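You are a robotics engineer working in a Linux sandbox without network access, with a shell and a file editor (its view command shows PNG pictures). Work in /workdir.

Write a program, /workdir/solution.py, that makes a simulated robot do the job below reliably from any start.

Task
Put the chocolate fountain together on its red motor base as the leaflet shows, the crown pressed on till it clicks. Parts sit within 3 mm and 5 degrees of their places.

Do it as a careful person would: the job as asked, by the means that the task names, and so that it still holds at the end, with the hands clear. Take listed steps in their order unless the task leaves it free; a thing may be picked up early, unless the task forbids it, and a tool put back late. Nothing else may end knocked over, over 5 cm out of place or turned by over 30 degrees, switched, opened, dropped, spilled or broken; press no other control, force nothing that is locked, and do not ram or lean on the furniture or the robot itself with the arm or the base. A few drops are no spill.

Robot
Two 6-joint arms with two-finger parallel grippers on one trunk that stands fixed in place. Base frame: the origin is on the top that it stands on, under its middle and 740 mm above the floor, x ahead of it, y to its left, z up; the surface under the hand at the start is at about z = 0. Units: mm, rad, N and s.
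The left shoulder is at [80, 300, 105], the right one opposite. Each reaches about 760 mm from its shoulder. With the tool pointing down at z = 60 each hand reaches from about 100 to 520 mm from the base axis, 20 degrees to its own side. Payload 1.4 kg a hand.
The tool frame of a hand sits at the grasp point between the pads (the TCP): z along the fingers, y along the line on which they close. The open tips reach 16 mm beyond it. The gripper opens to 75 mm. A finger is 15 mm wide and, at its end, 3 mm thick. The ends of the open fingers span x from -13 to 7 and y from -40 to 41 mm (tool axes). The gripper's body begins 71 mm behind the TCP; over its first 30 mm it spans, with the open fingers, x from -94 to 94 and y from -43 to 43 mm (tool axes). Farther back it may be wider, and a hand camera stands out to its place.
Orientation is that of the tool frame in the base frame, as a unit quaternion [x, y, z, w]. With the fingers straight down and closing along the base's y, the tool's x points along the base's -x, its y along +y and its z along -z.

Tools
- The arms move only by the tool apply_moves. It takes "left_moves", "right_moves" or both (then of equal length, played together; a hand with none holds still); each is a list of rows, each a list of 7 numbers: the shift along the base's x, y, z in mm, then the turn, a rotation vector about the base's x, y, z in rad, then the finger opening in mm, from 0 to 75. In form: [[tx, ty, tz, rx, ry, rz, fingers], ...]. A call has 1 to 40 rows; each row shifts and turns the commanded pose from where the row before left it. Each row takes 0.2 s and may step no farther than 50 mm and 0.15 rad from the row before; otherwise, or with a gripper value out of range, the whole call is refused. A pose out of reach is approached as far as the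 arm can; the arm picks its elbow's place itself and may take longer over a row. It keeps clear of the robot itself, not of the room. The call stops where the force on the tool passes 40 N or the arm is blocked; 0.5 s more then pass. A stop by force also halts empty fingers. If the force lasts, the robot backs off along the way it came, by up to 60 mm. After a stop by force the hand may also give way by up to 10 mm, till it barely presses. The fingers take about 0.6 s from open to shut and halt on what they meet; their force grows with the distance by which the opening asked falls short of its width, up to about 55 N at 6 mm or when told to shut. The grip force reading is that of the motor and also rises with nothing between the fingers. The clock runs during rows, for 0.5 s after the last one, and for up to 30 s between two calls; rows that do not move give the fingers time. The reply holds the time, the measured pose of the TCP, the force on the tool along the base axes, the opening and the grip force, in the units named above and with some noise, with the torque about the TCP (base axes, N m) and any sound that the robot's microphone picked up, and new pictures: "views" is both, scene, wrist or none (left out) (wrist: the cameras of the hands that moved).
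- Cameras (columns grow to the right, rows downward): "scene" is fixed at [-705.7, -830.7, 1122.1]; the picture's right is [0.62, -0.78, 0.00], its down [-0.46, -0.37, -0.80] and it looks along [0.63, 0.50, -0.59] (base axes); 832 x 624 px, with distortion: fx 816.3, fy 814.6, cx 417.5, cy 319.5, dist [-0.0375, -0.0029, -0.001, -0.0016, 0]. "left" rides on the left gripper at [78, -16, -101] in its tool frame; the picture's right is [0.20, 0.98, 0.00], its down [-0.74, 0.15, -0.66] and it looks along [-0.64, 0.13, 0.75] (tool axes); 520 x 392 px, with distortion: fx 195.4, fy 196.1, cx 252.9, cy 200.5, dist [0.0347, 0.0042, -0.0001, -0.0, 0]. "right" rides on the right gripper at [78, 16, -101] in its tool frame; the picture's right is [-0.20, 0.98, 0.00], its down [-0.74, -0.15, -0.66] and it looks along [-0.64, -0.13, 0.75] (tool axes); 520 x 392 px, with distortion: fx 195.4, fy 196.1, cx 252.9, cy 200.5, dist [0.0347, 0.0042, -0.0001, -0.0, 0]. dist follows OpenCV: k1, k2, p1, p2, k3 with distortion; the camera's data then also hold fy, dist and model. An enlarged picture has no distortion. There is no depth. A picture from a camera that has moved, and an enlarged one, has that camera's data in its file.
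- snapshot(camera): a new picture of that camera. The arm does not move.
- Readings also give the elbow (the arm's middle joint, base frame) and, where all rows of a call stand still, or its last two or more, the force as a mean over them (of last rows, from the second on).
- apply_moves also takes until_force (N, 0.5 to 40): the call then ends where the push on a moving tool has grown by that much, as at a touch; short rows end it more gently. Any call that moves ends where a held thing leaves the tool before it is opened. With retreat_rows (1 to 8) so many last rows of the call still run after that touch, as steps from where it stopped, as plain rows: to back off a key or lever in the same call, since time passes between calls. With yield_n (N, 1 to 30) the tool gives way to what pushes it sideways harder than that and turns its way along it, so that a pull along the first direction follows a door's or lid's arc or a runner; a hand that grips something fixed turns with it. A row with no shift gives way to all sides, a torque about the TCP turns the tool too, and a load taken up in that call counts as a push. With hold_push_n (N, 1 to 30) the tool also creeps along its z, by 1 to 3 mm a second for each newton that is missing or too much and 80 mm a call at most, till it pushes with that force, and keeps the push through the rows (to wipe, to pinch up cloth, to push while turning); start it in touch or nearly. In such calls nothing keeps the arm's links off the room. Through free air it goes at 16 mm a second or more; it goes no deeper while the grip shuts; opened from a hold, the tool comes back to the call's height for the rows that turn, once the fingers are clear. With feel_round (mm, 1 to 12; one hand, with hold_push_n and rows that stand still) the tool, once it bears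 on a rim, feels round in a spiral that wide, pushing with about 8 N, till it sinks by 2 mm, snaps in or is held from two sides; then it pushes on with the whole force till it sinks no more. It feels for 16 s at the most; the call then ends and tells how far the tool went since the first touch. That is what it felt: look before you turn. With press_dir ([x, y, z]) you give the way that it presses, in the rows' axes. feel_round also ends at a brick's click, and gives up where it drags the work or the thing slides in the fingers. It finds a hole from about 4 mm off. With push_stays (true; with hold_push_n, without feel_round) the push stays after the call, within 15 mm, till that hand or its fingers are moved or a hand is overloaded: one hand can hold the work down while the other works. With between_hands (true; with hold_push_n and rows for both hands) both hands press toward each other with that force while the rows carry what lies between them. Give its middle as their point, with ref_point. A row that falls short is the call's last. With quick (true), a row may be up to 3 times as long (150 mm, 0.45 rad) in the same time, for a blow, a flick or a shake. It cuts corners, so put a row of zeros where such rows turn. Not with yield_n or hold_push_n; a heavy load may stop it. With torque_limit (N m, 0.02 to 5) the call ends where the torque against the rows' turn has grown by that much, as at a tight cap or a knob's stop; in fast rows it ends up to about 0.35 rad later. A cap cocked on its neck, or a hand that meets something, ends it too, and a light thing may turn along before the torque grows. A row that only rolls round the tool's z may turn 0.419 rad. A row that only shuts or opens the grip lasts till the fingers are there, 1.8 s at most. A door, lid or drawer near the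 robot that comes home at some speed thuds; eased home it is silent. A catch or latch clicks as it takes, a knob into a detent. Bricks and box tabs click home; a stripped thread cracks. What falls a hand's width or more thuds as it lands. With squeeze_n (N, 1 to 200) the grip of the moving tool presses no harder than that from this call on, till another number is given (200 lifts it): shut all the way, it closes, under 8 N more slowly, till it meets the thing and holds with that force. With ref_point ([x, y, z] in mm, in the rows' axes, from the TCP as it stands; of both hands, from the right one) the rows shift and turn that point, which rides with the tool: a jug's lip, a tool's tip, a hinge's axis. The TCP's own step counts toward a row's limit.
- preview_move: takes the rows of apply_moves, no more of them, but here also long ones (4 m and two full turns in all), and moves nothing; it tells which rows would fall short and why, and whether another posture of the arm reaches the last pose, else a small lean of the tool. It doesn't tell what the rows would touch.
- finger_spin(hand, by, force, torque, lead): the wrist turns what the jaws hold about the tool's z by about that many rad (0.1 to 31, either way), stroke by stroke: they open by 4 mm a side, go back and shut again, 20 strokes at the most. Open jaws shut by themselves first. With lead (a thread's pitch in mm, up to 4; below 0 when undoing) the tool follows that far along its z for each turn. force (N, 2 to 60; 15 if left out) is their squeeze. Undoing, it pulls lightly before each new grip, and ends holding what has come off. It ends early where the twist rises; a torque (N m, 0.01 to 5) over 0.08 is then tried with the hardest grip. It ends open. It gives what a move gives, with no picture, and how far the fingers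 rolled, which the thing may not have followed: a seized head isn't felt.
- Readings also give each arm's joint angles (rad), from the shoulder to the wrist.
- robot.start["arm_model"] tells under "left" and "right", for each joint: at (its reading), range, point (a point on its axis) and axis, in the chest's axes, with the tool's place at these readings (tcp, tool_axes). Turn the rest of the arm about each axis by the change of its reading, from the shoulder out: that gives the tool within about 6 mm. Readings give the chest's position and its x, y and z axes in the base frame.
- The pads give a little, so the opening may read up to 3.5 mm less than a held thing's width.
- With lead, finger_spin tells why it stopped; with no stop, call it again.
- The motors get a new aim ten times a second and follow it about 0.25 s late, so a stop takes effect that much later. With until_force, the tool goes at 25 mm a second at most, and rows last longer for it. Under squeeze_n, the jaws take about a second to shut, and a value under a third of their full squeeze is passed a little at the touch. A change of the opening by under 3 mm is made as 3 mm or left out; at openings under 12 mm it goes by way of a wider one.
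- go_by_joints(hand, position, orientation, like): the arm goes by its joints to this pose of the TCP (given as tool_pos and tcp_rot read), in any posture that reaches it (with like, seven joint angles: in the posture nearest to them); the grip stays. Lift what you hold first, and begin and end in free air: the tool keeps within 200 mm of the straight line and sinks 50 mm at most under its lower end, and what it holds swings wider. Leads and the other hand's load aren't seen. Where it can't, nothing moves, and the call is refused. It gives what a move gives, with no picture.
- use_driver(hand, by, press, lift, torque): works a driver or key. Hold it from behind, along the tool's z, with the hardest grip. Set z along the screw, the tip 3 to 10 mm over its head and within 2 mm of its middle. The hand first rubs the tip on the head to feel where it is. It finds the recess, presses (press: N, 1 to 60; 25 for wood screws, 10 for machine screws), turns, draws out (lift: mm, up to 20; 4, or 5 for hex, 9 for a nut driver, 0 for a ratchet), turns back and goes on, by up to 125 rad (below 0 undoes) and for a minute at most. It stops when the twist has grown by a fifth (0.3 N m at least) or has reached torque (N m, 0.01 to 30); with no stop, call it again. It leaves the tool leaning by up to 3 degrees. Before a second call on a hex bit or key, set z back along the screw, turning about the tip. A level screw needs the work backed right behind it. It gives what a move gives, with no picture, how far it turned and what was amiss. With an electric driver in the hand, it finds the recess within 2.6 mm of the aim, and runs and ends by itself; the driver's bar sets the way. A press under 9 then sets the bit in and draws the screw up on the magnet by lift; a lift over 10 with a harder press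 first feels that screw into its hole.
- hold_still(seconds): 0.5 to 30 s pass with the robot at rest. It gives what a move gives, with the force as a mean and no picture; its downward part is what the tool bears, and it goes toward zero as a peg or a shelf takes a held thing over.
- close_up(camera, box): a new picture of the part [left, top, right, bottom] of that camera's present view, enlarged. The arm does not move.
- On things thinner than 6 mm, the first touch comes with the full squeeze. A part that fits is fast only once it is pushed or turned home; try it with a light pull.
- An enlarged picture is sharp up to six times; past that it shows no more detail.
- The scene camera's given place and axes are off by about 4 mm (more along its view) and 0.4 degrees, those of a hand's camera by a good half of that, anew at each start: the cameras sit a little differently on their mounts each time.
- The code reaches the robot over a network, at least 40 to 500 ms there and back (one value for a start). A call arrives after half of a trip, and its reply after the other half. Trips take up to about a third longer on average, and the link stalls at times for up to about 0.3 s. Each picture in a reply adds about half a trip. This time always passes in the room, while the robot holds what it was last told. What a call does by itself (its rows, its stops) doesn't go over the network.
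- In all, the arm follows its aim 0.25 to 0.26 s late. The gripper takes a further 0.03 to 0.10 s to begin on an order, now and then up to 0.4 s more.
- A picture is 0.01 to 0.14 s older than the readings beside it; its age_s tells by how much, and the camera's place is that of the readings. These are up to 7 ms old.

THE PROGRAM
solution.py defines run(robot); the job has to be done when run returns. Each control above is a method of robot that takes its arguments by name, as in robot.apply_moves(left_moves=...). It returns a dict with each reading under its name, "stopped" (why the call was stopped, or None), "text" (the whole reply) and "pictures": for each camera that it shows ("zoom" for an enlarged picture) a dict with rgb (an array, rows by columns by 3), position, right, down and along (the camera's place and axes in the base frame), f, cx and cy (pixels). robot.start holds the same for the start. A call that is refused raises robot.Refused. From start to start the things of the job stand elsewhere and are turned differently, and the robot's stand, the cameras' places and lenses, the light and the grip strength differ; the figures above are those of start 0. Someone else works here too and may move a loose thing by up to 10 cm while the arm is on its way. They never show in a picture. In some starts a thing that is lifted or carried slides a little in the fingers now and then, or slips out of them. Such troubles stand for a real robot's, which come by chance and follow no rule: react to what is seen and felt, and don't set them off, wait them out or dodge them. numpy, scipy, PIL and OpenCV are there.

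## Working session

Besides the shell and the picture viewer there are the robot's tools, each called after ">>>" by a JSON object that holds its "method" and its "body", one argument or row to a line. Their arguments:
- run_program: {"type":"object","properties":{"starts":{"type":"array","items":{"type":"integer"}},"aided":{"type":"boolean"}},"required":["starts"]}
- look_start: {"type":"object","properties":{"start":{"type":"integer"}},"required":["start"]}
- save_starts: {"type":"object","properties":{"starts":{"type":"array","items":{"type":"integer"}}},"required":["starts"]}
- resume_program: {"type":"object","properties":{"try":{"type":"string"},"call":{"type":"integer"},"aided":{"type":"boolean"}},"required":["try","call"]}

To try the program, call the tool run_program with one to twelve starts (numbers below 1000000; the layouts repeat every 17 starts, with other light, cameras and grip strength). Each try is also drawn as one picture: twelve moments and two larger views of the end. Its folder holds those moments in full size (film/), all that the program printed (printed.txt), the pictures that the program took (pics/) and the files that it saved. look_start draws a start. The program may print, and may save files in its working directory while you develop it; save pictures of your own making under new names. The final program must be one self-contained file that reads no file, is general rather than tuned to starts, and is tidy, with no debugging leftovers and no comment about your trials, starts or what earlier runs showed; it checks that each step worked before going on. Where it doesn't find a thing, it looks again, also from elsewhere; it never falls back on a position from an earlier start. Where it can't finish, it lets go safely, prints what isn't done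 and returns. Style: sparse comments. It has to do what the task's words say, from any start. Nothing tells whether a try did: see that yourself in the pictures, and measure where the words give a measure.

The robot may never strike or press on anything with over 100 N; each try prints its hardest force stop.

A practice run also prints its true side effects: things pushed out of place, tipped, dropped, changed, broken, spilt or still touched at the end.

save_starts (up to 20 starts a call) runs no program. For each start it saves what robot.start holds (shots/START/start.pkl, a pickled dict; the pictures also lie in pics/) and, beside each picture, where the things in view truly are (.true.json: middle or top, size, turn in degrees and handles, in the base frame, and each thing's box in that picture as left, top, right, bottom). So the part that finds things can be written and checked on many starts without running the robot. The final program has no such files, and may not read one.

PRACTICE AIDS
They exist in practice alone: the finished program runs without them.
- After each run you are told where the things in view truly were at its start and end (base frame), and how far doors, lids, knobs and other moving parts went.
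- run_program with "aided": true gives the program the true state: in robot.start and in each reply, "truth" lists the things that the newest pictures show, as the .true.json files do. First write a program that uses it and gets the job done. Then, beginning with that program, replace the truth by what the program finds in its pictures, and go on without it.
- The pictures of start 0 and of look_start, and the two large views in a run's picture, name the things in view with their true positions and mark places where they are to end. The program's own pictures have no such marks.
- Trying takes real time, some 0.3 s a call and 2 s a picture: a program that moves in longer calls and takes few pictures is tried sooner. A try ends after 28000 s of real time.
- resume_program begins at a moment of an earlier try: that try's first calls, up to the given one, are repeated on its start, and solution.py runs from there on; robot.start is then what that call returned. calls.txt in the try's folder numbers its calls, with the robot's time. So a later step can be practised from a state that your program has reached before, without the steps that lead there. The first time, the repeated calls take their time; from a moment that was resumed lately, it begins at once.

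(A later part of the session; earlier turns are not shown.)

```bash
cd /workdir && cat src/g_plan.py src/h_bench.py src/i_find.py
```

```text
MAST = Balls(np.r_[[[0, 0, 20], [0, 0, 70]], np.linspace([-5, 0, 115], [-175, 0, 580], 16), [[-165, 0, 640], [-135, 0, 710]]],
             np.r_[52, 45, [26] * 16, 40, 75])
PADS = {"basin": (0, 0, 15.5), "auger": (-3, 0, 9)}
TIP = (3.5, 0, 15.5)
PIN = 31.7
HEADINGS = np.arange(36) * np.pi / 18


def pose_for(load, foot, axis, R):
    """The tool pose nearest the axes R that gives a load this foot and axis."""
    R = rot(swing(R @ load.axis, axis)) @ R
    return foot - R @ load.foot, R


class Grip:
    """How a part is meant to sit in the fingers: pinched at a height where it has a width, its axis tilted to them."""

    def __init__(self, name, height, width, tilt):
        self.height, self.width, self.open = height, width, min(width + 25, 75)
        axis = np.array([-np.sin(tilt), 0, -np.cos(tilt)])
        self.load = Body(name, PADS.get(name, TIP) - height * axis, axis)

    def poses(self, body):
        if body.axis[2] > 0.7:
            R = hand_rotation(HEADINGS, np.arccos(-self.load.axis[2]))
        else:
            R = about(body.axis, rad([0, -12, 12, -24, 24])) @ hand_rotation(bearing(-self.load.axis[0] * body.axis), 0)
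        return pose_for(self.load, body.foot, body.axis, R)


def grips(name, height, width, *tilts):
    return [Grip(name, height, width, tilt) for tilt in rad(tilts)]


class Step:
    """How a part is put on. Heights are those of its foot above its support's foot. At each gate's height the
    part's mouth has to pass an edge, with no more sideways error than the gate allows."""

    def __init__(self, support, hover, gates, seat, holds, mouth=0.0, stop=-1.5, guided=False):
        self.support, self.hover, self.gates, self.seat, self.grips = support, hover, gates, seat, holds
        self.mouth, self.stop, self.guided = mouth, seat + stop, guided
        self.rests = [seat] + [height for height, _ in gates]


STEPS = {
    "basin": Step("base", 112, [(101, 4), (88, 1.5)], 67, grips("basin", 7, 25.6, 30, 20, 38)),
    "tower": Step("basin", 46, [(33, 4), (19.1, 0.7)], 2.3, grips("tower", 72, 44, 42, 50, 58)),
    "large": Step("tower", 164, [(135.5, 4), (105.2, 2.6), (75.2, 1.2)], 43.5, grips("large", 23, 50, 48, 44, 54),
                  mouth=18.5, guided=True),
    "medium": Step("tower", 164, [(135.5, 2.6), (105.2, 1.2)], 75.7, grips("medium", 23, 45, 42, 48, 35, 54),
                   mouth=18.5, guided=True),
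    "small": Step("tower", 164, [(135.5, 0.6)], 105.7, grips("small", 23, 40, 42, 48, 35, 54), mouth=18.5),
    "auger": Step("tower", 166, [(154, 1.8)], 19, grips("auger", 148, 12, 80, 90, 73, 100), stop=3),
    "crown": Step("tower", 188, [(169.4, 2), (154, 0.6)], 144.4, grips("crown", 5, 40, 42, 48, 35)),
}
STEPS["auger"].rests = [19, PIN]
LYING_GRIPS = {"auger": grips("auger", 70, 22, 90, -90, 105, -70), "tower": grips("tower", 138, 34, 70, 58)}


def relay_grips(body):
    if body.axis[2] < 0.7:
        return LYING_GRIPS[body.name]
    usual = STEPS[body.name].grips[0]
    return grips(body.name, usual.height, usual.width, *((40, 55, 28) if body.name == "tower" else (35, 20, 48, 6)))


class Space:
    """What an arm has to keep clear of."""

    def __init__(self, arm, points, balls):
        self.arm, self.tree = arm, KDTree(np.vstack(points))
        self.centres, self.radii = np.vstack([c for c, _ in balls]), np.concatenate([r for _, r in balls])

    def gap(self, q, opening, load=None):
        """The least distance from the arm at these readings to anything else, up to 40 mm."""
        C, r = self.arm.balls(q, opening, load)
        gap = np.minimum(self.tree.query(C, distance_upper_bound=95)[0] - r, 40)
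        n = len(LINK_BALLS)
        rigid = n + len(HAND_BALLS) + 1
        gap[..., :3] = 40
        gap[..., :rigid] = np.minimum(gap[..., :rigid], C[..., :rigid, 2] - r[:rigid] + 6)
        gap[..., rigid:] = np.minimum(gap[..., rigid:], C[..., rigid:, 2] - r[rigid:] + 18)
        squares = (C * C).sum(-1)[..., None] - 2 * C @ self.centres.T + (self.centres ** 2).sum(1)
        gap = np.minimum(gap, (np.sqrt(np.maximum(squares, 0)) - self.radii).min(-1) - r - 8)
        own = np.concatenate([C[..., :4, :], np.broadcast_to(self.arm.chain.foot + 40 * UP, C[..., :1, :].shape)], -2)
        apart = norm(C[..., n:, None, :] - own[..., None, :, :], axis=-1).min(-1) - r[n:] - 52
        return np.minimum(gap.min(-1), apart.min(-1))

    def merit(self, p, R, opening, load=None):
        """How good each row of poses is to pass through; below zero it won't do."""
        q, room = self.arm.solve(p, np.broadcast_to(R, p.shape + (3,)))
        room = room.min(-1)
        merit = np.full(len(q), -9.0)
        ok = room > 0.05
        if ok.any():
            gap = self.gap(q[ok], opening, load).min(-1)
            ease = 1 - 0.25 * np.abs(q[ok, :, 4]).max(-1) - 0.06 * np.abs(q[ok, :, 5]).max(-1)
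            merit[ok] = np.minimum((gap - 3) / 25, 1) * np.minimum(room[ok] / 0.22, 1) * ease
        return merit

    def route(self, goal, opening, load=None):
        """Postures on a free way to the goal, or None."""
        arm, start = self.arm, self.arm.q
        tilts = [np.arccos(np.clip(-arm.pose(q)[1][2, 2], -1, 1)) for q in (start, goal)]
        yaw, out, z = combinations(np.linspace(start[0], goal[0], 3), [170, 270, 370], [170, 260, 340, 420])
        tilt = np.maximum(np.mean(tilts), (z - 110) / 300)
        vias, room = arm.solve(arm.chain.foot + out[:, None] * polar(yaw) + np.outer(z, UP), hand_rotation(yaw, tilt))
        lifted = [arm.solve(p + np.outer([50, 100, 160], UP), np.array([R] * 3)) for p, R in map(arm.pose, (start, goal))]
        vias, room = (np.concatenate(a) for a in zip((vias, room), *lifted))
        vias = vias[room > 0.05]
        nodes = np.vstack([start, goal, vias[self.gap(vias, opening, load) > 12]])
        for clearance in (24, 14, 6):
            way = self.search(nodes, clearance, opening, load)
            if way:
                return nodes[way[1:]]
        return None

    def search(self, nodes, clearance, opening, load):
        """The shortest chain of free straight moves from the first posture to the second."""
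        ends = self.gap(nodes, opening, load) - 3
        cost = norm((nodes[:, None] - nodes) * [1.5, 1.5, 1.2, 0.8, 0.6, 0.3], axis=-1) + 0.15
        checked = set()
        for _ in range(200):
            total, previous = dijkstra(cost, indices=0, return_predecessors=True)
            if not np.isfinite(total[1]):
                break
            way = [1]
            while way[0]:
                way.insert(0, previous[way[0]])
            for i, j in set(zip(way, way[1:])) - checked:
                checked.add((i, j))
                t = np.linspace(0, 1, int(cost[i, j] * 22) + 3)
                rise = 3 * clearance * cost[i, j]
                need = np.minimum(clearance, np.minimum(ends[i] + rise * t, ends[j] + rise * (1 - t)))
                if (self.gap(nodes[i] + np.outer(t, nodes[j] - nodes[i]), opening, load) < need).any():
                    cost[i, j] = 0
                    break
            else:
                return way
        return None


class Bench:
    """The robot, the parts and what else stands on the table, as far as the cameras tell."""

    def __init__(self, robot):
        self.robot, self.belief = robot, Belief()
        pictures = robot.start["pictures"]
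        self.arms = [Arm(robot, side, self.belief) for side in ("left", "right")]
        for arm in self.arms:
            arm.camera = Camera(self.belief, arm.side, pictures[arm.side], arm)
        self.scene = Camera(self.belief, "scene", pictures["scene"])
        self.parts = {name: Part(self.belief, name) for name in SHAPES}
        self.stack = [self.parts["base"]]
        self.clutter = np.zeros((0, 3))

    def other(self, arm):
        return self.arms[arm is self.arms[0]]

    def known(self, but=()):
        return [part for part in self.parts.values() if part.guess and part not in but]

    def settle(self, camera, view=None):
        """Brings a view up to date with the estimate."""
        view = camera.aim(view)
        view.blockers = [MAST] + [b for arm in self.arms for b in arm.blockers()]
        return view

    def picture(self, camera, points=None, border=0.0):
        """A new view, enlarged on the points if any are given."""
        if points is None:
            return self.settle(camera, camera.read(self.robot.snapshot(camera=camera.name)["pictures"][camera.name]))
        lens = camera.aim()
        uv = lens.project(points)
        uv = uv[lens.inside(uv, 0)]
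        if not len(uv):
            return self.picture(camera)
        low, high = uv.min(0), uv.max(0)
        share = ((high - low + 2 * border * lens.scale(points.mean(0)) + 8) / lens.size).max()
        half = np.clip(share, 1 / 6, 1) * lens.size / 2
        centre = np.clip((low + high) / 2, half, lens.size - half)
        box = [int(round(v)) for v in (*(centre - half), *(centre + half))]
        return self.settle(camera, camera.read(self.robot.close_up(camera=camera.name, box=box)["pictures"]["zoom"]))

    def doubt(self, camera, part, play=0.1):
        """How a part's pose before a camera depends on the estimate, and its covariance."""
        middle = part.body.middle
        H = shifted(middle) @ (part.jacobian() - camera.jacobian())
        sight = middle - camera.aim().eye
        noise = block_diag(play ** 2 * np.eye(3) + 0.003 ** 2 * np.outer(sight, sight), 0.004 ** 2 * np.eye(3))
        return H, H @ self.belief.P @ H.T + noise

    def spread(self, camera, part):
        return np.sqrt(np.diag(self.doubt(camera, part)[1])[:3].max())

    def measure(self, camera, view, part, doubts=(0, 2.5, 7), along=()):
        """Fits a part, and others along with it, allowing for ever larger moves; returns None where it is hidden."""
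        self.settle(camera, view)
        group = [part, *(p for p in along if p is not part)]
        others, before = [p.body for p in self.known(group)], self.belief.P
        good = 0.43 if part.name in ("auger", "tower") else 0.5
        best = None
        for doubt in doubts:
            self.belief.P = before.copy()
            part.loosen(doubt)
            H, S = self.doubt(camera, part, 0.5 if group[1:] else 0.1)
            match = fit(view, [p.body for p in group], S, others)
            if match.count < 30:
                break
            strain = match.twist @ np.linalg.solve(S, match.twist)
            merit = match.score - 0.004 * strain - 0.01 * doubt
            if best is None or merit > best[0]:
                best = merit, match, H, S, self.belief.P
            if match.score > good + 0.1 and strain < 16:
                break
        self.belief.P = before
        if best is None:
            return None
        _, match, H, S, P = best
        if match.score < good:
            return False
        self.belief.P = P
        self.belief.absorb(H, S, match)
        return True

    def look(self, camera, *parts, doubts=(0, 2.5, 7), focus=None):
        """Takes a picture of some parts and measures each; the fountain is first found as a whole."""
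        stacked = [part for part in parts if part in self.stack]
        unsure = stacked and self.stack[1:] and self.spread(camera, stacked[0]) > 1.2
        points = np.vstack([part.body.cloud(25) for part in (*parts, *(self.stack if unsure else ()))])
        if focus is not None and not unsure:
            points = points[norm(points - focus, axis=1) < 60]
        if not self.settle(camera).sees(points).any():
            return [None] * len(parts)
        view = self.picture(camera, points, 3 + 3 * max(self.spread(camera, part) for part in parts))
        if unsure:
            self.measure(camera, view, self.stack[0], along=self.stack)
        return [self.measure(camera, view, part, (0,) if part in self.stack[1:] else doubts) for part in parts]

    def space(self, arm, but=(), hollow=None, postures=None):
        """The obstacles for an arm, less some parts and a column round a point."""
        other = self.other(arm)
        points = [part.body.cloud(9) for part in self.known(but) if part.on not in self.arms]
        if hollow is not None:
            points = [P[norm(level(P - hollow), axis=1) > 45] for P in points]
        balls = [other.balls(q, other.width, other.load and other.load.local) for q in postures or [other.q]]
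        return Space(arm, [self.clutter, *points], [(MAST.centres, MAST.radii), *balls])
PAINT = dict(base="red", crown="red", tower="pale", auger="dark", basin="steel", large="steel", medium="steel", small="steel")
LYING = dict(auger=11.3, tower=22)
CELL = 5
TABLE = np.stack(np.meshgrid(np.arange(-60, 760, CELL), np.arange(-850, 900, CELL), 0.0, indexing="ij"), -1)[:, :, 0]


def paint_maps(view):
    """Which pixels show the table's wood, and which have each of the parts' colours."""
    if "paint" not in view.maps:
        smooth = cv2.GaussianBlur(view.rgb.astype(np.float32) / 255, (0, 0), 0.8)
        hsv = cv2.cvtColor(smooth, cv2.COLOR_RGB2HSV)
        hue, sat, value = np.moveaxis(hsv, 2, 0)
        uv = view.project(np.array(combinations(np.linspace(80, 450, 30), np.linspace(-450, 500, 60), [0])).T)
        h, s, v = view.sample(hsv, uv[None])[0].T
        bare = view.inside(uv) & (h > 25) & (h < 55) & (s > 0.2) & (s < 0.8) & (v > 0.25)
        h, s = (np.median(np.r_[x[bare], [usual] * 20]) for x, usual in ((h, 36), (s, 0.5)))
        glare = np.clip((value - 0.85) / 0.15, 0, 1)
        wood = (hue > h - 11) & (hue < h + 10 + 10 * glare) & (sat > 0.55 * s) & (sat < s + 0.33) & (value > 0.2)
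        view.maps["paint"] = dict(wood=wood, red=((hue < 17) | (hue > 340)) & (sat > 0.45) & (value > 0.12),
                                  pale=(sat < 0.8 * s) & (value > 0.3), steel=sat < 0.75 * s, dark=value < 0.42,
                                  paper=(sat < 0.45 * s) & (value > 0.45))
    return view.maps["paint"]


def resting(name, place, heading=None):
    """A part on the table with its middle over a place: upright, or lying towards a heading."""
    if heading is None:
        return Body(name, level(place))
    axis = polar(heading)
    return Body(name, level(place) + LYING[name] * UP - SHAPES[name].height / 2 * axis, axis)


def likeness(view, body, shifts, others=()):
    """For a body at each shift: how much of it has its colour, and how much of the table round it is bare."""
    maps, cloud = paint_maps(view), body.cloud(body.shape.radius / 2)
    inner = 0.9 * (cloud[np.linspace(0, len(cloud) - 1, 30).astype(int)] - body.middle) + body.middle
    ways = polar(np.arange(33) * np.pi / 16)
    rim = level(cloud[(cloud @ ways.T).argmax(0)]) + 12 * ways
    run = np.r_[0, np.cumsum(norm(np.diff(rim, axis=0), axis=1))]
    ring = np.array([np.interp(np.arange(18) * run[-1] / 18, run, x) for x in rim.T]).T
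    shares = []
    for points, paint in ((inner, PAINT[body.name]), (ring, "wood")):
        P = shifts[:, None] + points
        seen = view.sees(P[0], others) if len(P) == 1 else True
        shares.append((view.lookup(maps[paint], P) & seen).sum(1) / max(np.mean(seen), 0.5) / len(points))
    return shares


def auger_likeness(view, body):
    """Near 1 where a dark rod is thick at its foot, ribbed further on and thin at its top."""
    side = body.frame(view.eye)[1]

    def dark(low, high, *offsets):
        height, offset = combinations(np.linspace(low, high, 15), offsets)
        return view.lookup(paint_maps(view)["dark"], body.foot + np.outer(height, body.axis) + np.outer(offset, side)).mean()

    shares = [dark(5, 155, 0), dark(3, 14, -7, 7), 1 - dark(138, 157, -10, 10), 1 - dark(-25, -10, 0), 1 - dark(170, 185, 0)]
    return 1.15 * np.prod(np.minimum(0.3 + np.array(shares), 1))


def table_scores(view, body, places):
    """How well a body, shifted to each place, matches the colours and edges of a view."""
    scores = np.minimum(np.prod(likeness(view, body, places), 0) / 0.4, 1)
    scores[scores < 0.4] = 0
    cells = np.where(scores[:, None] > 0, np.rint(places / 45) * 45, np.nan)
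    for cell in np.unique(cells[scores > 0], axis=0):
        here = (cells == cell).all(1)
        line = Outline(view, [body.moved(shift=cell)], (), cell, 4.0)
        uv = line.uv + np.einsum("nij,mj->mni", line.motion[..., :3], places[here] - cell)
        scores[here] *= view.edge_score(uv, line.normal, 4).sum(1) / (len(line.uv) + 20)
    return scores


def judge(view, body, others):
    """Fits a body on the table; returns how well it then matches, and the body."""
    spread = [7, 7, 3, 0.01, 0.01, 0.01] if body.axis[2] > 0.7 else [12, 12, 1.5, 0.01, 0.01, 0.06]
    match = fit(view, [body], spread, others)
    body = match.bodies[0]
    paint, bare = likeness(view, body, np.zeros((1, 3)), others)
    merit = match.score * min(match.count / 40, 1) * min(paint[0] / 0.5, 1) * min(bare[0] / 0.5, 1)
    if body.name == "auger":
        merit *= auger_likeness(view, body)
    return merit, resting(body.name, body.middle, None if body.axis[2] > 0.7 else bearing(body.axis))


def sightings(view, name, others, lying):
    """Places on the table where a view seems to show a part, as (merit, body), the best first."""
    shape = SHAPES[name]
    places = TABLE.reshape(-1, 3)
    middles = places + (LYING[name] if lying else shape.height / 2) * UP
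    near = cv2.dilate(paint_maps(view)[PAINT[name]].astype(np.uint8), np.ones((9, 9)))
    places = places[view.sees(middles) & view.lookup(near, middles)]
    for body in others:
        if body.axis[2] > 0.7:
            places = places[norm(level(places - body.foot), axis=1) > body.shape.radius + 0.7 * shape.radius]
    if not len(places):
        return []
    headings = np.arange(24) * np.pi / 24 if lying else [None]
    scores = np.array([table_scores(view, resting(name, 0 * UP, h), places) for h in headings])
    score, turn, found = scores.max(0), scores.argmax(0), []
    while len(found) < 4 + 6 * lying and score.max() > 0.05:
        i = score.argmax()
        score[norm(places - places[i], axis=1) < 40] = 0
        for heading in (headings[turn[i]], headings[turn[i]] + np.pi) if lying else headings:
            found.append(judge(view, resting(name, places[i], heading), others))
    return sorted(found, key=lambda f: -f[0])


def disc(radius):
    return cv2.getStructuringElement(cv2.MORPH_ELLIPSE, (2 * int(radius / CELL) + 1,) * 2)


def skyline(heights):
    """Points on the tops and sides of a height map of the table."""
    heights, places = cv2.dilate(heights, np.ones((2, 2)))[::2, ::2], TABLE[::2, ::2]
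    floor = cv2.erode(heights, np.ones((3, 3)))
    return np.vstack([(places + (heights - drop)[..., None] * UP)[(heights - drop >= floor) & (heights > drop)]
                      for drop in range(0, 300, 15)])
```

```bash
cd /workdir && cat src/j_survey.py src/k_handle.py
```

```text
class Survey(Bench):
    """Finds the parts and maps what else stands on the table."""
    SWEEPS = [((-65, -20, 25), (240, 240, 0.45)), ((-85, -40, 5, 50, 80), (185, 195, 0.3))]

    def __init__(self, robot):
        super().__init__(robot)
        self.bare, self.seen, self.white = (np.zeros(TABLE.shape[:2], int) for _ in range(3))
        self.own = (np.abs(TABLE[..., 0] - 20) < 70) & (np.abs(TABLE[..., 1]) < 430)
        self.clutter = skyline(np.clip(165 + 1.8 * (TABLE[..., 0] - 480), 165, 290) * ~self.own)

    def travel(self, arm, goal):
        route = self.space(arm).route(goal, arm.width, arm.load and arm.load.local)
        if route is None:
            raise Trouble("there is no free way for the %s arm" % arm.side)
        arm.follow(arm.sweep(*route, pace=0.7 if arm.load else 1.0))

    def park(self, arm):
        outward = np.sign(arm.chain.foot[1])
        yaw, out = combinations(outward * np.array([0.7, 0.2, 1.2, -0.3]), [190, 250])
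        p, R = arm.chain.foot + out[:, None] * polar(yaw) + 300 * UP, hand_rotation(yaw, 0.65)
        merit = self.space(arm).merit(p[:, None], R[:, None], arm.width)
        i = np.argmax(merit - 0.02 * np.arange(len(p)))
        goal = arm.solve(p[i], R[i])[0]
        if np.abs(goal - arm.q).max() > 0.05:
            self.travel(arm, goal)

    def rise(self):
        for arm in self.arms:
            p, R = arm.pose()
            arm.glide(p + 60 * UP, about(np.cross(UP, polar(arm.q[0])), -0.25) @ R)

    def overview(self):
        return self.scene, self.picture(self.scene, TABLE[12:-30:10, 60:-35:10].reshape(-1, 3) + 50 * UP, 40)

    def outlooks(self, yaws, stance):
        """Yields views of the table, from the fixed camera and from each hand as it turns."""
        out, z, tilt = np.array([stance, (200, 290, 0.65), (200, 360, 0.95)]).T
        for arm in self.arms:
            self.park(arm)
        yield self.overview()
        for arm in self.arms:
            for yaw in np.sign(arm.chain.foot[1]) * rad(yaws):
                P, R = arm.chain.foot + np.outer(out, polar(yaw)) + np.outer(z, UP), hand_rotation(yaw, tilt)
                for i in np.flatnonzero(self.space(arm).merit(P[:, None], R[:, None], arm.width) > 0.1)[:1]:
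                    self.travel(arm, arm.solve(P[i], R[i])[0])
                    yield arm.camera, self.picture(arm.camera)
                    if abs(yaw) == rad(abs(yaws[0])):
                        yield self.overview()
            self.park(arm)

    def review(self, camera, view):
        """Measures the known parts in a view, and with them the camera; tells whether any was found."""
        parts = [p for p in self.known() if p.on not in self.arms and view.sees(p.body.cloud(25)).mean() > 0.3]
        parts.sort(key=lambda p: norm(p.body.middle - view.eye) / np.sqrt(p.body.shape.radius))
        if parts[1:]:
            self.measure(camera, view, parts[0], (0,), along=parts)
        found = [self.measure(camera, view, part, (0,)) for part in parts]
        self.settle(camera, view)
        return any(found)

    def identify(self, part, views, clues, fallen):
        """Weighs the places where the views show a part; returns the body if one is well borne out."""
        others = [p.body for p in self.known([part])]
        for lying in [True] if part.name == "auger" else [False, True][:1 + (fallen and part.name in LYING)]:
            clues += [(body, []) for merit, body in sightings(views[-1], part.name, others, lying)[:2] if merit > 0.35]
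        for body, votes in clues:
            for view in views[len(votes):]:
                clear = view.sees(body.cloud(15), others).mean() > 0.7 and view.scale(body.middle) > 0.3
                votes.append(max(judge(view, body, others)[0] - 0.45, -0.12) if clear else 0)
        free = [(sum(votes), body) for body, votes in clues if all(norm(body.middle - b.middle) > 40 for b in others)]
        support, body = max(free, key=lambda clue: clue[0], default=(0, None))
        return body if support > 0.2 else None

    def find(self, parts, first=False):
        """Looks round until the parts are found; the first time it also maps the whole table."""
        views, clues = [], {part: [] for part in parts}
        for part in parts:
            part.guess = None
        for sweep in self.SWEEPS:
            for camera, view in self.outlooks(*sweep):
                steady = self.review(camera, view) or camera is self.scene
                views.append(view)
                for part in [part for part in parts if not part.guess]:
                    body = self.identify(part, views, clues[part], not first)
                    if body:
                        part.put(body, Part.STANDING if body.axis[2] > 0.7 else Part.LYING, 12)
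                        self.measure(camera, view, part, (0,))
                if steady or any(self.spread(camera, part) < 10 for part in self.known()):
                    self.chart(self.settle(camera, view))
                if not first and all(part.guess for part in parts):
                    break
            self.map_clutter()
            if all(part.guess for part in parts):
                return True
        return False

    def find_fountain(self):
        """Finds the base again, with all that is on it."""
        base = self.stack[0]
        if not self.stack[1:]:
            return self.find([base])
        views = (pair for sweep in self.SWEEPS for pair in self.outlooks(*sweep))
        return any(self.measure(camera, view, base, (0, 10, 50), along=self.stack) for camera, view in views)

    def chart(self, view):
        """Notes where a view shows the bare table and where something else."""
        maps = paint_maps(view)
        covered = np.zeros(maps["wood"].shape, np.uint8)
        for part in self.known():
            uv = view.project(part.body.cloud(15))
            if view.inside(uv).any():
                cv2.fillConvexPoly(covered, cv2.convexHull(uv[uv[:, 0] > -1e4].astype(np.int32)), 1)
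        seen = view.sees(TABLE.reshape(-1, 3)).reshape(self.bare.shape) & ~view.lookup(cv2.dilate(covered, disc(25)), TABLE)
        self.bare += seen & view.lookup(cv2.erode(np.uint8(maps["wood"]), np.ones((2, 2))), TABLE)
        self.white += seen & view.lookup(maps["paper"], TABLE)
        self.seen += seen

    def map_clutter(self):
        """What never showed as bare table is taken for a box, or for a leaflet leaning back where it is white."""
        for part in self.known():
            if part.on is None:
                near = KDTree(level(part.body.cloud(12))).query(TABLE, distance_upper_bound=18)[0]
                self.bare += np.isfinite(near)
        taken = cv2.morphologyEx(np.uint8((self.seen > 0) & (self.bare == 0) & ~self.own), cv2.MORPH_OPEN, disc(12))
        paper = cv2.morphologyEx(np.uint8(2 * self.white > self.seen) * taken, cv2.MORPH_CLOSE, disc(40))
        paper = cv2.dilate(cv2.morphologyEx(paper, cv2.MORPH_OPEN, disc(90)), disc(40))
        front = np.maximum.accumulate(np.where(taken, -60, TABLE[..., 0]))
        self.heights = taken * np.where((paper > 0) & (front > 150), np.minimum(1.8 * (TABLE[..., 0] - front), 280), 125)
        self.clutter = skyline(self.heights)
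class Handler(Survey):
    """Takes parts up, sets them down and moves them to where they are easier to take."""
    SQUEEZE = 30
    APPROACH = np.array([95.0, 45, 0])

    def __init__(self, robot):
        super().__init__(robot)
        self.setbacks, self.borders = 0, None

    def whim(self):
        """After a setback, choices are varied."""
        return RNG.uniform(0.4, 1) if self.setbacks else 1.0

    def around(self, arm, part):
        """The obstacles for a hand that works on a part."""
        return self.space(arm, [part], self.stack[0].body.foot if part.on else None)

    def best_grasp(self, space, body, grip):
        P, R = grip.poses(body)
        line = np.concatenate([P[:, None] - self.APPROACH[:, None] * R[:, None, :, 2], P[:, None] + 50 * UP], 1)
        merit = space.merit(line, R[:, None], grip.open)
        i = merit.argmax()
        return merit[i], R[i]

    def take(self, arm, part, grip):
        R = self.best_grasp(self.around(arm, part), part.body, grip)[1]
        arm.grip, arm.width = grip, grip.open

        def goal(back):
            body = part.body
            p, axes = pose_for(grip.load, body.foot, body.axis, R)
            return p - back * axes[:, 2], axes

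        self.travel(arm, arm.solve(*goal(self.APPROACH[0]))[0])
        for back in (self.APPROACH[1], 15, 0, 0, 0, 0, 0):
            part.loosen(0.5)
            if not self.look(arm.camera, part)[0] and back > 0 and not self.look(self.scene, part, doubts=(0,))[0]:
                raise Lost(part)
            miss = goal(0)[0] - arm.pose()[0]
            if norm(level(miss)) < 1.8 and abs(miss[2]) < 1.3:
                break
            arm.glide(*goal(back), free=back > 0)
        p, R = arm.pose()
        local, on_table = part.body.moved(R.T, -R.T @ p), part.on is None
        arm.fingers(0, squeeze_n=self.SQUEEZE)
        if abs(arm.opening - grip.width + 1) > 4:
            raise Lost(part)
        pinch, axis = local.at(grip.height) * [1, 0, 1], unit(local.axis * [1, 0, 1])
        part.put(Body(part.name, pinch - grip.height * axis, axis), Part.HELD, 1.5, arm)
        arm.load, arm.pinch = part, arm.opening
        self.weigh(arm)
        if on_table:
            for height in (20, 50):
                arm.glide(p + height * UP, R)
            self.look(arm.camera, part)

    def weigh(self, arm):
        self.belief.loosen((arm.side, "sag"), [0, 0.008, 0.01, 0.015, 0.01, 0])

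    def withdraw(self, arm):
        """Takes the open hand back from what it held, by the roomiest short way."""
        p, R = arm.pose()
        ways = np.array([unit(up * UP - back * R[:, 2]) for back, up in ((1, 0), (1, 0.5), (1, 1.5), (0, 1))])
        line = p + ways[:, None] * np.array([[25], [55]])
        q, room = arm.solve(line, np.broadcast_to(R, line.shape + (3,)))
        gap = self.space(arm).gap(q, arm.width)
        merit = np.minimum(gap, 20).sum(1) + 500 * np.minimum(room.min(1) - 0.04, 0)
        if room[merit.argmax()].min() > 0:
            arm.glide(line[merit.argmax(), -1], R, free=False)

    def let_go(self, arm, body, freedom, on=None):
        arm.load.put(body, freedom, 1.5, on)
        arm.load = None
        arm.fingers(arm.grip.open)
        self.weigh(arm)
        self.withdraw(arm)

    def free_places(self, part, count):
        """Poses for a part on the bare table, well away from everything else."""
        things = KDTree(level(np.vstack([self.clutter, *(p.body.cloud(12) for p in self.known([part]))])))
        places = TABLE[(self.bare > 0) & (TABLE[..., 0] > 100)]
        found = []
        for place in RNG.permutation(places[(places[:, :2] @ self.borders[:, :2].T + self.borders[:, 2] < 0).all(1)])[:3000]:
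            body = resting(part.name, place, RNG.uniform(-np.pi, np.pi) if part.name == "auger" else None)
            cloud = level(body.cloud(20))
            inside = (cloud[:, :2] @ self.borders[:, :2].T + self.borders[:, 2] < 0).all() and cloud[:, 0].min() > 80
            if inside and things.query(cloud)[0].min() > 25:
                found.append(body)
            if len(found) == count:
                break
        return found

    def set_down(self, arm, body):
        part = arm.load
        R = self.best_grasp(self.space(arm), body, arm.grip)[1]
        self.travel(arm, arm.solve(*pose_for(part.local, body.foot + 45 * UP, body.axis, R))[0])
        for height in (15, 5, -1.5):
            part.loosen(0.3)
            for camera in (arm.camera, self.scene):
                self.look(camera, part)
            arm.glide(*pose_for(part.local, body.foot + height * UP, body.axis, R), stride=5, free=height > 10)
        standing = body.axis[2] > 0.7
        self.let_go(arm, resting(part.name, part.body.middle, None if standing else bearing(part.body.axis)),
                    Part.STANDING if standing else Part.LYING)
        self.look(arm.camera, part)

    def put_aside(self, arm):
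        """Sets the load down on the table near the hand."""
        space, here = self.space(arm), arm.load.body.middle
        options = [(self.best_grasp(space, body, arm.grip)[0] / (200 + norm(body.middle - here)), body)
                   for body in self.free_places(arm.load, 150)]
        merit, body = max(options, key=lambda option: option[0], default=(0, None))
        if merit <= 0:
            raise Trouble("there is no room to set the %s down" % arm.load.name)
        self.set_down(arm, body)

    def relay(self, part, finishes):
        """Moves a part to a place where one of the finishes (merit, arm, grip) can take it."""
        spaces = {arm: self.space(arm, [part]) for arm in self.arms}
        starts = [(self.best_grasp(spaces[arm], part.body, grip)[0] * self.whim() * 0.93 ** rank, arm, grip)
                  for arm in self.arms for rank, grip in enumerate(relay_grips(part.body))]
        starts = sorted((s for s in starts if s[0] > 0), key=lambda s: -s[0])[:4]
        best = (0, None, None, None)
        for body in self.free_places(part, 400 if part.name == "auger" else 100) if starts else ():
            then = max((merit * self.best_grasp(spaces[arm], body, grip)[0] for merit, arm, grip in finishes), default=0)
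            for merit, arm, grip in starts:
                if merit * then > best[0]:
                    merit *= then * self.best_grasp(spaces[arm], body, grip)[0] / (1 + norm(body.middle - part.body.middle) / 1500)
                    best = max(best, (merit, arm, grip, body), key=lambda option: option[0])
        _, arm, grip, body = best
        if arm is None:
            raise Trouble("no hand can get at the %s" % part.name)
        self.take(arm, part, grip)
        self.set_down(arm, body)
```

```bash
cd /workdir && cat src/l_job.py dev/dry.py dev/par.sh dev/lg.py dev/show.py
```

```text
class Job(Handler):
    """Builds the fountain."""

    def __init__(self, robot):
        super().__init__(robot)
        self.clicked, self.adrift = False, False

    def placings(self, load, R):
        """For each of the tool's axes R: its way down onto the fountain and back."""
        step = STEPS[load.name]
        P, R = pose_for(load, self.parts[step.support].body.foot, UP, R)
        line = P[:, None] + np.outer(np.linspace(step.hover + 12, step.seat, 3), UP)
        return np.concatenate([line, line[:, -1:] - 55 * R[:, None, :, 2]], 1), R

    def best_placing(self, arm, part, load, grip):
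        lines, R = self.placings(load, hand_rotation(HEADINGS, np.arccos(-load.axis[2])))
        merit = self.space(arm, [part], self.stack[0].body.foot).merit(lines, R[:, None], grip.open)
        return merit.max(), R[merit.argmax()]

    def finishes(self, part):
        """The arms and grips that can put a part on, with their merits."""
        options = [(self.best_placing(arm, part, grip.load, grip)[0] * 0.9 ** rank * self.whim(), arm, grip)
                   for arm in self.arms for rank, grip in enumerate(STEPS[part.name].grips)]
        return [option for option in options if option[0] > 0]

    def fetch(self, part):
        """Gets a part into a hand that can put it on, if need be by way of another place."""
        for last in (False, False, True):
            finishes = self.finishes(part)
            upright = part.body.axis[2] > 0.7 or part.name == "auger"
            options = [(merit * self.best_grasp(self.around(arm, part), part.body, grip)[0], arm, grip)
                       for merit, arm, grip in finishes if upright]
            merit, arm, grip = max(options, key=lambda option: option[0], default=(0, None, None))
            if merit > (0 if last or part.on else 0.22 * max(finishes, key=lambda f: f[0], default=[1])[0]):
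                self.take(arm, part, grip)
                return arm
            if last or part.on:
                break
            self.relay(part, finishes)
            self.rest()
        raise Trouble("no hand can both take the %s and put it on" % part.name)

    def rest(self):
        for arm in sorted(self.arms, key=lambda arm: norm(level(arm.pose()[0] - self.stack[0].guess.foot))
                          if self.stack[0].guess else 0):
            self.park(arm)

    def watch(self, worker, postures, target):
        """Brings the free hand to where its camera sees a place from another side than the working hand's."""
        arm = self.other(worker)
        heading, distance, dip = combinations(np.arange(24) * np.pi / 12, [225, 270, 330, 400, 480], rad([12, 25, 40]))
        eyes = target - distance[:, None] * (polar(heading) * np.cos(dip)[:, None] - np.outer(np.sin(dip), UP))
        R = hand_rotation(heading, rad(73) - dip)
        P = eyes - R @ arm.camera.pivot
        merit = self.space(arm, postures=list(postures)).merit(P[:, None], R[:, None], 75)
        own = bearing(-worker.pose(postures[0])[1][:, 1]) + np.pi / 2
        merit *= (0.3 + np.abs(np.sin(heading - own))) * (225 / distance) ** 0.7 * np.cos(dip)
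        points = target + np.array([25 * polar(a) + z * UP for a in (0.0, 2.1, 4.2) for z in (-40, -15, 10)])
        blockers = [MAST, *worker.blockers(postures[len(postures) // 3])]
        for i in np.flatnonzero(merit > 0):
            merit[i] *= self.whim() * (1 - np.any([b.blocks(points, eyes[i]) for b in blockers], 0).mean())
        for i in np.argsort(-merit)[:4]:
            goal = arm.solve(P[i], R[i])[0]
            if merit[i] > 0.01 and self.space(arm).route(goal, 75) is not None:
                arm.width = 75
                self.travel(arm, goal)
                return [arm.camera]
        return []

    def offset(self, part):
        """A part's height on its support, its sideways error where it goes in, and its lean."""
        step = STEPS[part.name]
        body, support = part.body, self.parts[step.support].body
        height = (body.foot - support.foot) @ support.axis
        probe = step.mouth + max(step.gates[-1][0] - height, 0) * (part.name == "auger")
        return height, level(body.at(probe) - support.at(height + probe)), norm(body.axis - support.axis)

    def observe(self, cameras, part, near=False):
        support = self.parts[STEPS[part.name].support]
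        part.loosen(0.3)
        support.rock()
        focus = support.body.at(support.body.shape.height) if near and part.name == "auger" else None
        return [self.look(camera, support, part, focus=focus) for camera in cameras]

    def split(self, arm, v):
        """A level vector's shares along and across an arm's plane."""
        return (v @ about(UP, arm.q[0]))[:2]

    def shift(self, arm, height, along=0.0, across=0.0, straighten=False, free=True):
        """Takes the load to a height, and along and across the arm's plane, with as few joints as will do."""
        (p, R), body, now = arm.pose(), arm.load.body, self.offset(arm.load)[0]
        centre, ahead = body.at(STEPS[body.name].mouth), polar(arm.q[0])
        side, lean = np.cross(UP, ahead), swing(body.axis, UP)
        turn = about(UP, across / ((centre - arm.chain.foot) @ ahead)) @ rot(lean if straighten else side * (lean @ side))
        goal = centre + along * ahead + across * side + (height - now) * UP
        arm.glide(goal + turn @ (p - centre), turn @ R, stride=5, free=free)

    def pass_gate(self, arm, cameras, gate, room):
        """Lines the load up just above an edge and lowers it past; returns whether it got through."""
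        part, step = arm.load, STEPS[arm.load.name]
        bias, misses, tries = -0.4, 0, 0
        for i in range(60):
            self.observe(cameras, part, i % 4 > 0)
            height, error, lean = self.offset(part)
            if height < gate - 3:
                return True
            along, across = self.split(arm, error) - [bias, 0]
            allowed = (0.55 * room + 0.04 * misses) * (1 + 0.1 * tries)
            upright = norm(level(part.body.axis)) < 0.02 + 0.002 * tries
            self.trace(part, gate)
            if height > gate + 3 + 3 * room or abs(across) > allowed or abs(along) > allowed + 0.4 or not upright:
                self.shift(arm, max(gate + 2.5, height - 30), -along, -across * (abs(across) > allowed), not upright)
                tries += 1
                continue
            self.shift(arm, gate - 7, free=False)
            height, error, _ = self.offset(part)
            self.trace(part, -gate)
            if height < gate - 3:
                self.observe(cameras, part, True)
                height, error, _ = self.offset(part)
            if height < gate - 3:
                return True
            if step.guided and gate == step.gates[-1][0]:
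                return False
            slide = self.split(arm, error)[0]
            misses, tries = misses + 1, 0
            bias = -np.sign(slide) * (0.9, 0.3, 1.4, -0.3)[misses % 4 - 1]
            self.shift(arm, gate + 2.5, bias - slide)
        raise Trouble("the %s would not go on" % part.name)

    def find_pin(self, arm, cameras):
        """Dabs the auger about inside the tower until its socket sinks over the drive pin."""
        part = arm.load
        for i in range(90):
            if i % 6 == 0:
                self.observe(cameras, part)
            aim = self.stack[0].body.foot + 0.6 * np.sqrt(i % 30) * polar(2.4 * i)
            askew = norm(level(part.body.axis)) > 0.012
            self.shift(arm, PIN + 3, *self.split(arm, aim - part.body.foot), askew, free=False)
            self.shift(arm, PIN - 8, free=False)
            self.trace(part, i)
            if self.offset(part)[0] < PIN - 4:
                self.observe(cameras, part)
                if self.offset(part)[0] < PIN - 3.5:
                    return
        raise Trouble("the auger would not go on its pin")

    def threaded(self, part):
        height, error, _ = self.offset(part)
        return norm(error) < 12 and height < STEPS[part.name].hover + 5

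    def put_on(self, arm):
        part, step = arm.load, STEPS[arm.load.name]
        support, R, threaded = self.parts[step.support], arm.pose()[1], self.threaded(part)
        if not threaded:
            merit, R = self.best_placing(arm, part, part.local, arm.grip)
            if merit <= 0:
                raise Trouble("the %s cannot be brought over the fountain" % part.name)
        lines, R = self.placings(part.local, R[None])
        postures = arm.solve(lines[0], np.repeat(R, lines.shape[1], 0))[0]
        if not threaded:
            self.travel(arm, postures[0])
        cameras = self.watch(arm, postures, support.body.at(step.gates[0][0] + step.mouth)) + [arm.camera, self.scene]
        if not any(found[0] for _ in range(2) for found in self.observe(cameras, part)):
            raise Lost(self.stack[0])
        if not threaded:
            arm.glide(*pose_for(part.local, support.body.at(step.hover), UP, R[0]))
        if all(self.pass_gate(arm, cameras, *gate) for gate in step.gates):
            while self.offset(part)[0] > step.stop + 45:
                self.shift(arm, self.offset(part)[0] - 30)
                self.observe(cameras, part)
                height, error, _ = self.offset(part)
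                self.trace(part, 1)
                self.shift(arm, height - 5, *self.split(arm, -error), norm(level(part.body.axis)) > 0.015)
            if part.name == "auger":
                self.checkpoint("pin")
                self.find_pin(arm, cameras)
            self.shift(arm, step.stop, free=False)
        self.trace(part, 0)
        return cameras

    def press(self, arm):
        """Presses the crown down harder and harder until it clicks."""
        self.checkpoint("press")
        arm.fingers(0, squeeze_n=200)
        rest = arm.command
        for force in (4, 8, 12, 16, 20, 24, 28, 31, 34, 37):
            if not self.snapped(arm):
                arm.push(rest, arm.load.body.middle, force)
                self.trace(arm.load, force)
        arm.push(rest, arm.load.body.middle, 0)

    def snapped(self, arm):
        self.clicked = self.clicked or "snap" in arm.heard or "click" in arm.heard
        return self.clicked

    def inspect(self, part, cameras):
        """Looks how a part rests on the fountain; tells whether it is in its place."""
        step, support = STEPS[part.name], self.parts[STEPS[part.name].support]
        part.guess = None
        support.rock()
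        for camera in cameras:
            self.look(camera, support)
        choices = [Body(part.name, support.body.at(height), support.body.axis) for height in step.rests]
        points = np.vstack([body.cloud(25) for body in choices[:1] + choices[-1:]])
        views = [(camera, self.picture(camera, points, 12)) for camera in cameras if self.settle(camera).sees(points).any()]
        others, scores = [p.body for p in self.known()], np.zeros(len(choices))
        for camera, view in views:
            for i, body in enumerate(choices):
                match = fit(view, [body], [2, 2, 2, 0.04, 0.04, 0.04], others)
                paint = likeness(view, match.bodies[0], np.zeros((1, 3)), others)[0][0] if part.name == "crown" else 1
                scores[i] += max(match.score * min(paint / 0.3, 1) - 0.4, -0.05) * (match.count >= 30)
        self.note(part.name, scores)
        if scores.max() < 0.12:
            return False
        part.put(Body(part.name, step.rests[scores.argmax()] * UP), Part.ASKEW, 1.5, support)
        for camera, view in views:
            self.measure(camera, view, part, (0, 2.5))
        self.trace(part, -1)
        height, error, lean = self.offset(part)
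        if abs(height - step.seat) > 2.6 or norm(error) > 3 or lean > 0.075:
            return False
        part.put(Body(part.name, step.seat * UP), Part.SEATED, 1.5, support)
        for camera, view in views:
            self.measure(camera, view, part, (0,))
        return True

    def search(self, part):
        """Looks for a part on the fountain, then on the table; tells whether it is in its place."""
        step, foot = STEPS[part.name], self.stack[0].body.foot
        idle = max(self.arms, key=lambda arm: abs(norm(arm.chain.foot - foot) - 480))
        cameras = self.watch(idle, [idle.q], self.parts[step.support].body.at(step.gates[-1][0] + step.mouth))
        if self.inspect(part, cameras + [self.scene]):
            return True
        if not part.guess and not self.find([part]):
            raise Trouble("the %s is nowhere to be seen" % part.name)
        return False

    def attempt(self, part):
        """One go at a part; tells whether it is then in its place."""
        step = STEPS[part.name]
        if self.adrift and not self.find_fountain():
            raise Trouble("the motor base is nowhere to be seen")
        self.adrift = False
        if part.guess and not part.on and self.look(self.scene, part)[0] is False:
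            part.guess = None
        if not part.guess and self.search(part) and (part.name != "crown" or self.clicked):
            return True
        self.rest()
        arm = self.fetch(part)
        arm.heard = ""
        cameras = self.put_on(arm)
        if part.name == "crown":
            self.press(arm)
        self.let_go(arm, Body(part.name, step.seat * UP), Part.SEATED, self.parts[step.support])
        return self.inspect(part, cameras) and (part.name != "crown" or self.snapped(arm))

    def recover(self, trouble):
        """Empties the hands and takes them out of the way."""
        self.setbacks += 1
        if isinstance(trouble, Lost):
            if trouble.part is self.stack[0]:
                self.adrift = True
            else:
                trouble.part.guess = None
        for arm in self.arms:
            part = arm.load
            if part and self.threaded(part):
                step, height = STEPS[part.name], self.offset(part)[0]
                if height < step.rests[-1] + 3:
                    self.snapped(arm)
                    self.let_go(arm, Body(part.name, height * UP), Part.ASKEW, self.parts[step.support])
                    part.guess = None
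                else:
                    self.shift(arm, step.hover + 12, free=False)
            if arm.load:
                self.put_aside(arm)
            elif arm.width < 75:
                arm.fingers(max(arm.width, arm.grip.open))
                self.withdraw(arm)
                arm.width = 75
        self.rest()

    def install(self, part):
        self.setbacks, trouble = 0, None
        for _ in range(12):
            try:
                if trouble:
                    self.recover(trouble)
                    trouble = None
                if self.attempt(part):
                    break
                trouble = Trouble("the %s does not sit right" % part.name)
            except Trouble as new:
                trouble = new
            self.note("TROUBLE", trouble)
        else:
            raise trouble
        self.stack.append(part)
        self.rest()

    def survey(self):
        self.rise()
        self.find(list(self.parts.values()), first=True)
        corners = [arm.chain.foot for arm in self.arms] + [point for part in self.known() for point in part.body.cloud(25)]
        self.borders = ConvexHull(np.array(corners)[:, :2]).equations
        self.adrift = not self.stack[0].guess

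    def trace(self, *a):
        pass

    def note(self, *a):
        pass

    def checkpoint(self, tag):
        pass
from s5 import *
import traceback,os
def fingers(self,width,**k):
    self.width=width;self.opening=width or self.grip.width-1
def dry(s):
    f='/workdir/shots/job%d.pkl'%s
    job,d=replay(s) if not os.path.exists(f) else (None,data(s))
    if job: pickle.dump((job.bare,job.seen,job.white),open(f,'wb'))
    job=Job(type('R',(),dict(start=d['start'])));job.bare,job.seen,job.white=pickle.load(open(f,'rb'))
    for n,b in truth_bodies(truth(d)).items(): job.parts[n].put(resting(n,b.middle,bearing(b.axis) if n=='auger' else None),Part.LYING if n=='auger' else Part.STANDING,1.5)
    job.map_clutter();job.out=[];return job
def patch():
    Arm.follow=nofollow;Arm.fingers=fingers;Arm.push=lambda self,*a: setattr(self,'heard','snap')
    Bench.look=lambda self,cam,*parts,**k:[True]*len(parts)
    Job.find=lambda *a,**k:True
    Job.inspect=lambda *a:True
    def pg(self,arm,cams,gate,room): self.shift(arm,gate-7);return True
    Job.pass_gate=pg
    _take=Job.take
    def take(self,arm,part,grip):
        m=self.best_grasp(self.around(arm,part),part.body,grip)[0]
        self.out.append('%s:%s%.0f(%.1f)'%(part.name[:3],arm.side[0],np.degrees(np.arctan2(-grip.load.axis[0],-grip.load.axis[2])),m));_take(self,arm,part,grip)
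    Job.take=take
    _watch=Job.watch
    def watch(self,w,p,t):
        c=_watch(self,w,p,t);self.out[-1]+='/%d'%norm(c[0].aim().eye-t) if c else '/-';return c
    Job.watch=watch
    _sd=Job.set_down
    def sd(self,arm,body): self.out[-1]+='>';_sd(self,arm,body)
    Job.set_down=sd
    Job.note=lambda self,*a: self.out.append('[%s]'%a[1]) if '[%s]'%a[1] not in self.out else 0
if __name__=='__main__':
  jobs=[(int(s),dry(int(s))) for s in sys.argv[1:]];patch()
  for s,job in jobs:
    t0=time.time()
    try:
        job.survey();job.rest()
        for n in STEPS: job.install(job.parts[n])
    except Exception as e:
        job.out.append(repr(e)+' '+'>'.join(f.name for f in traceback.extract_tb(e.__traceback__)[1:]))
    print(s,' '.join(job.out),'%.0fs'%(time.time()-t0),flush=True)
#!/bin/bash
# par.sh script args... : split args over two procs
s=$1;shift;a=();b=();i=0
for x in "$@"; do if ((i++%2)); then b+=($x); else a+=($x); fi; done
export OMP_NUM_THREADS=1 OPENBLAS_NUM_THREADS=1
python $s ${a[@]} >/tmp/pa.txt 2>&1 & python $s ${b[@]} >/tmp/pb.txt 2>&1; wait; cat /tmp/pa.txt /tmp/pb.txt | sort -s -n -k1,1
import sys,glob,re
d=sorted(glob.glob('/workdir/runs/%s*'%sys.argv[1]))[0]
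for l in open(d+'/log.txt'):
    l=l.rstrip()
    if l.startswith('      pic'):
        if ('True' in l or 'None' in l) and '-p' not in sys.argv: continue
    if re.match(r' *[~^]|  File|    [a-z]|Traceback|SAVED|install|watch|let_go|put_on',l): continue
    l=re.sub(r' F \[.*grip \S+','',l) if '-f' not in sys.argv else l
    print(re.sub(r' +',' ',l)[:170])
import sys,glob
sys.path.insert(0,'/workdir')
from mont import mont
d=sorted(glob.glob('/workdir/runs/%s*'%sys.argv[1]))[0];ids=[int(a) for a in sys.argv[2:]]
mont(['%s/v/%03d.jpg'%(d,i) for i in ids],'/workdir/pics/a.png',min(len(ids),4 if len(ids)>6 else 3),480 if len(ids)>6 else 520)
```

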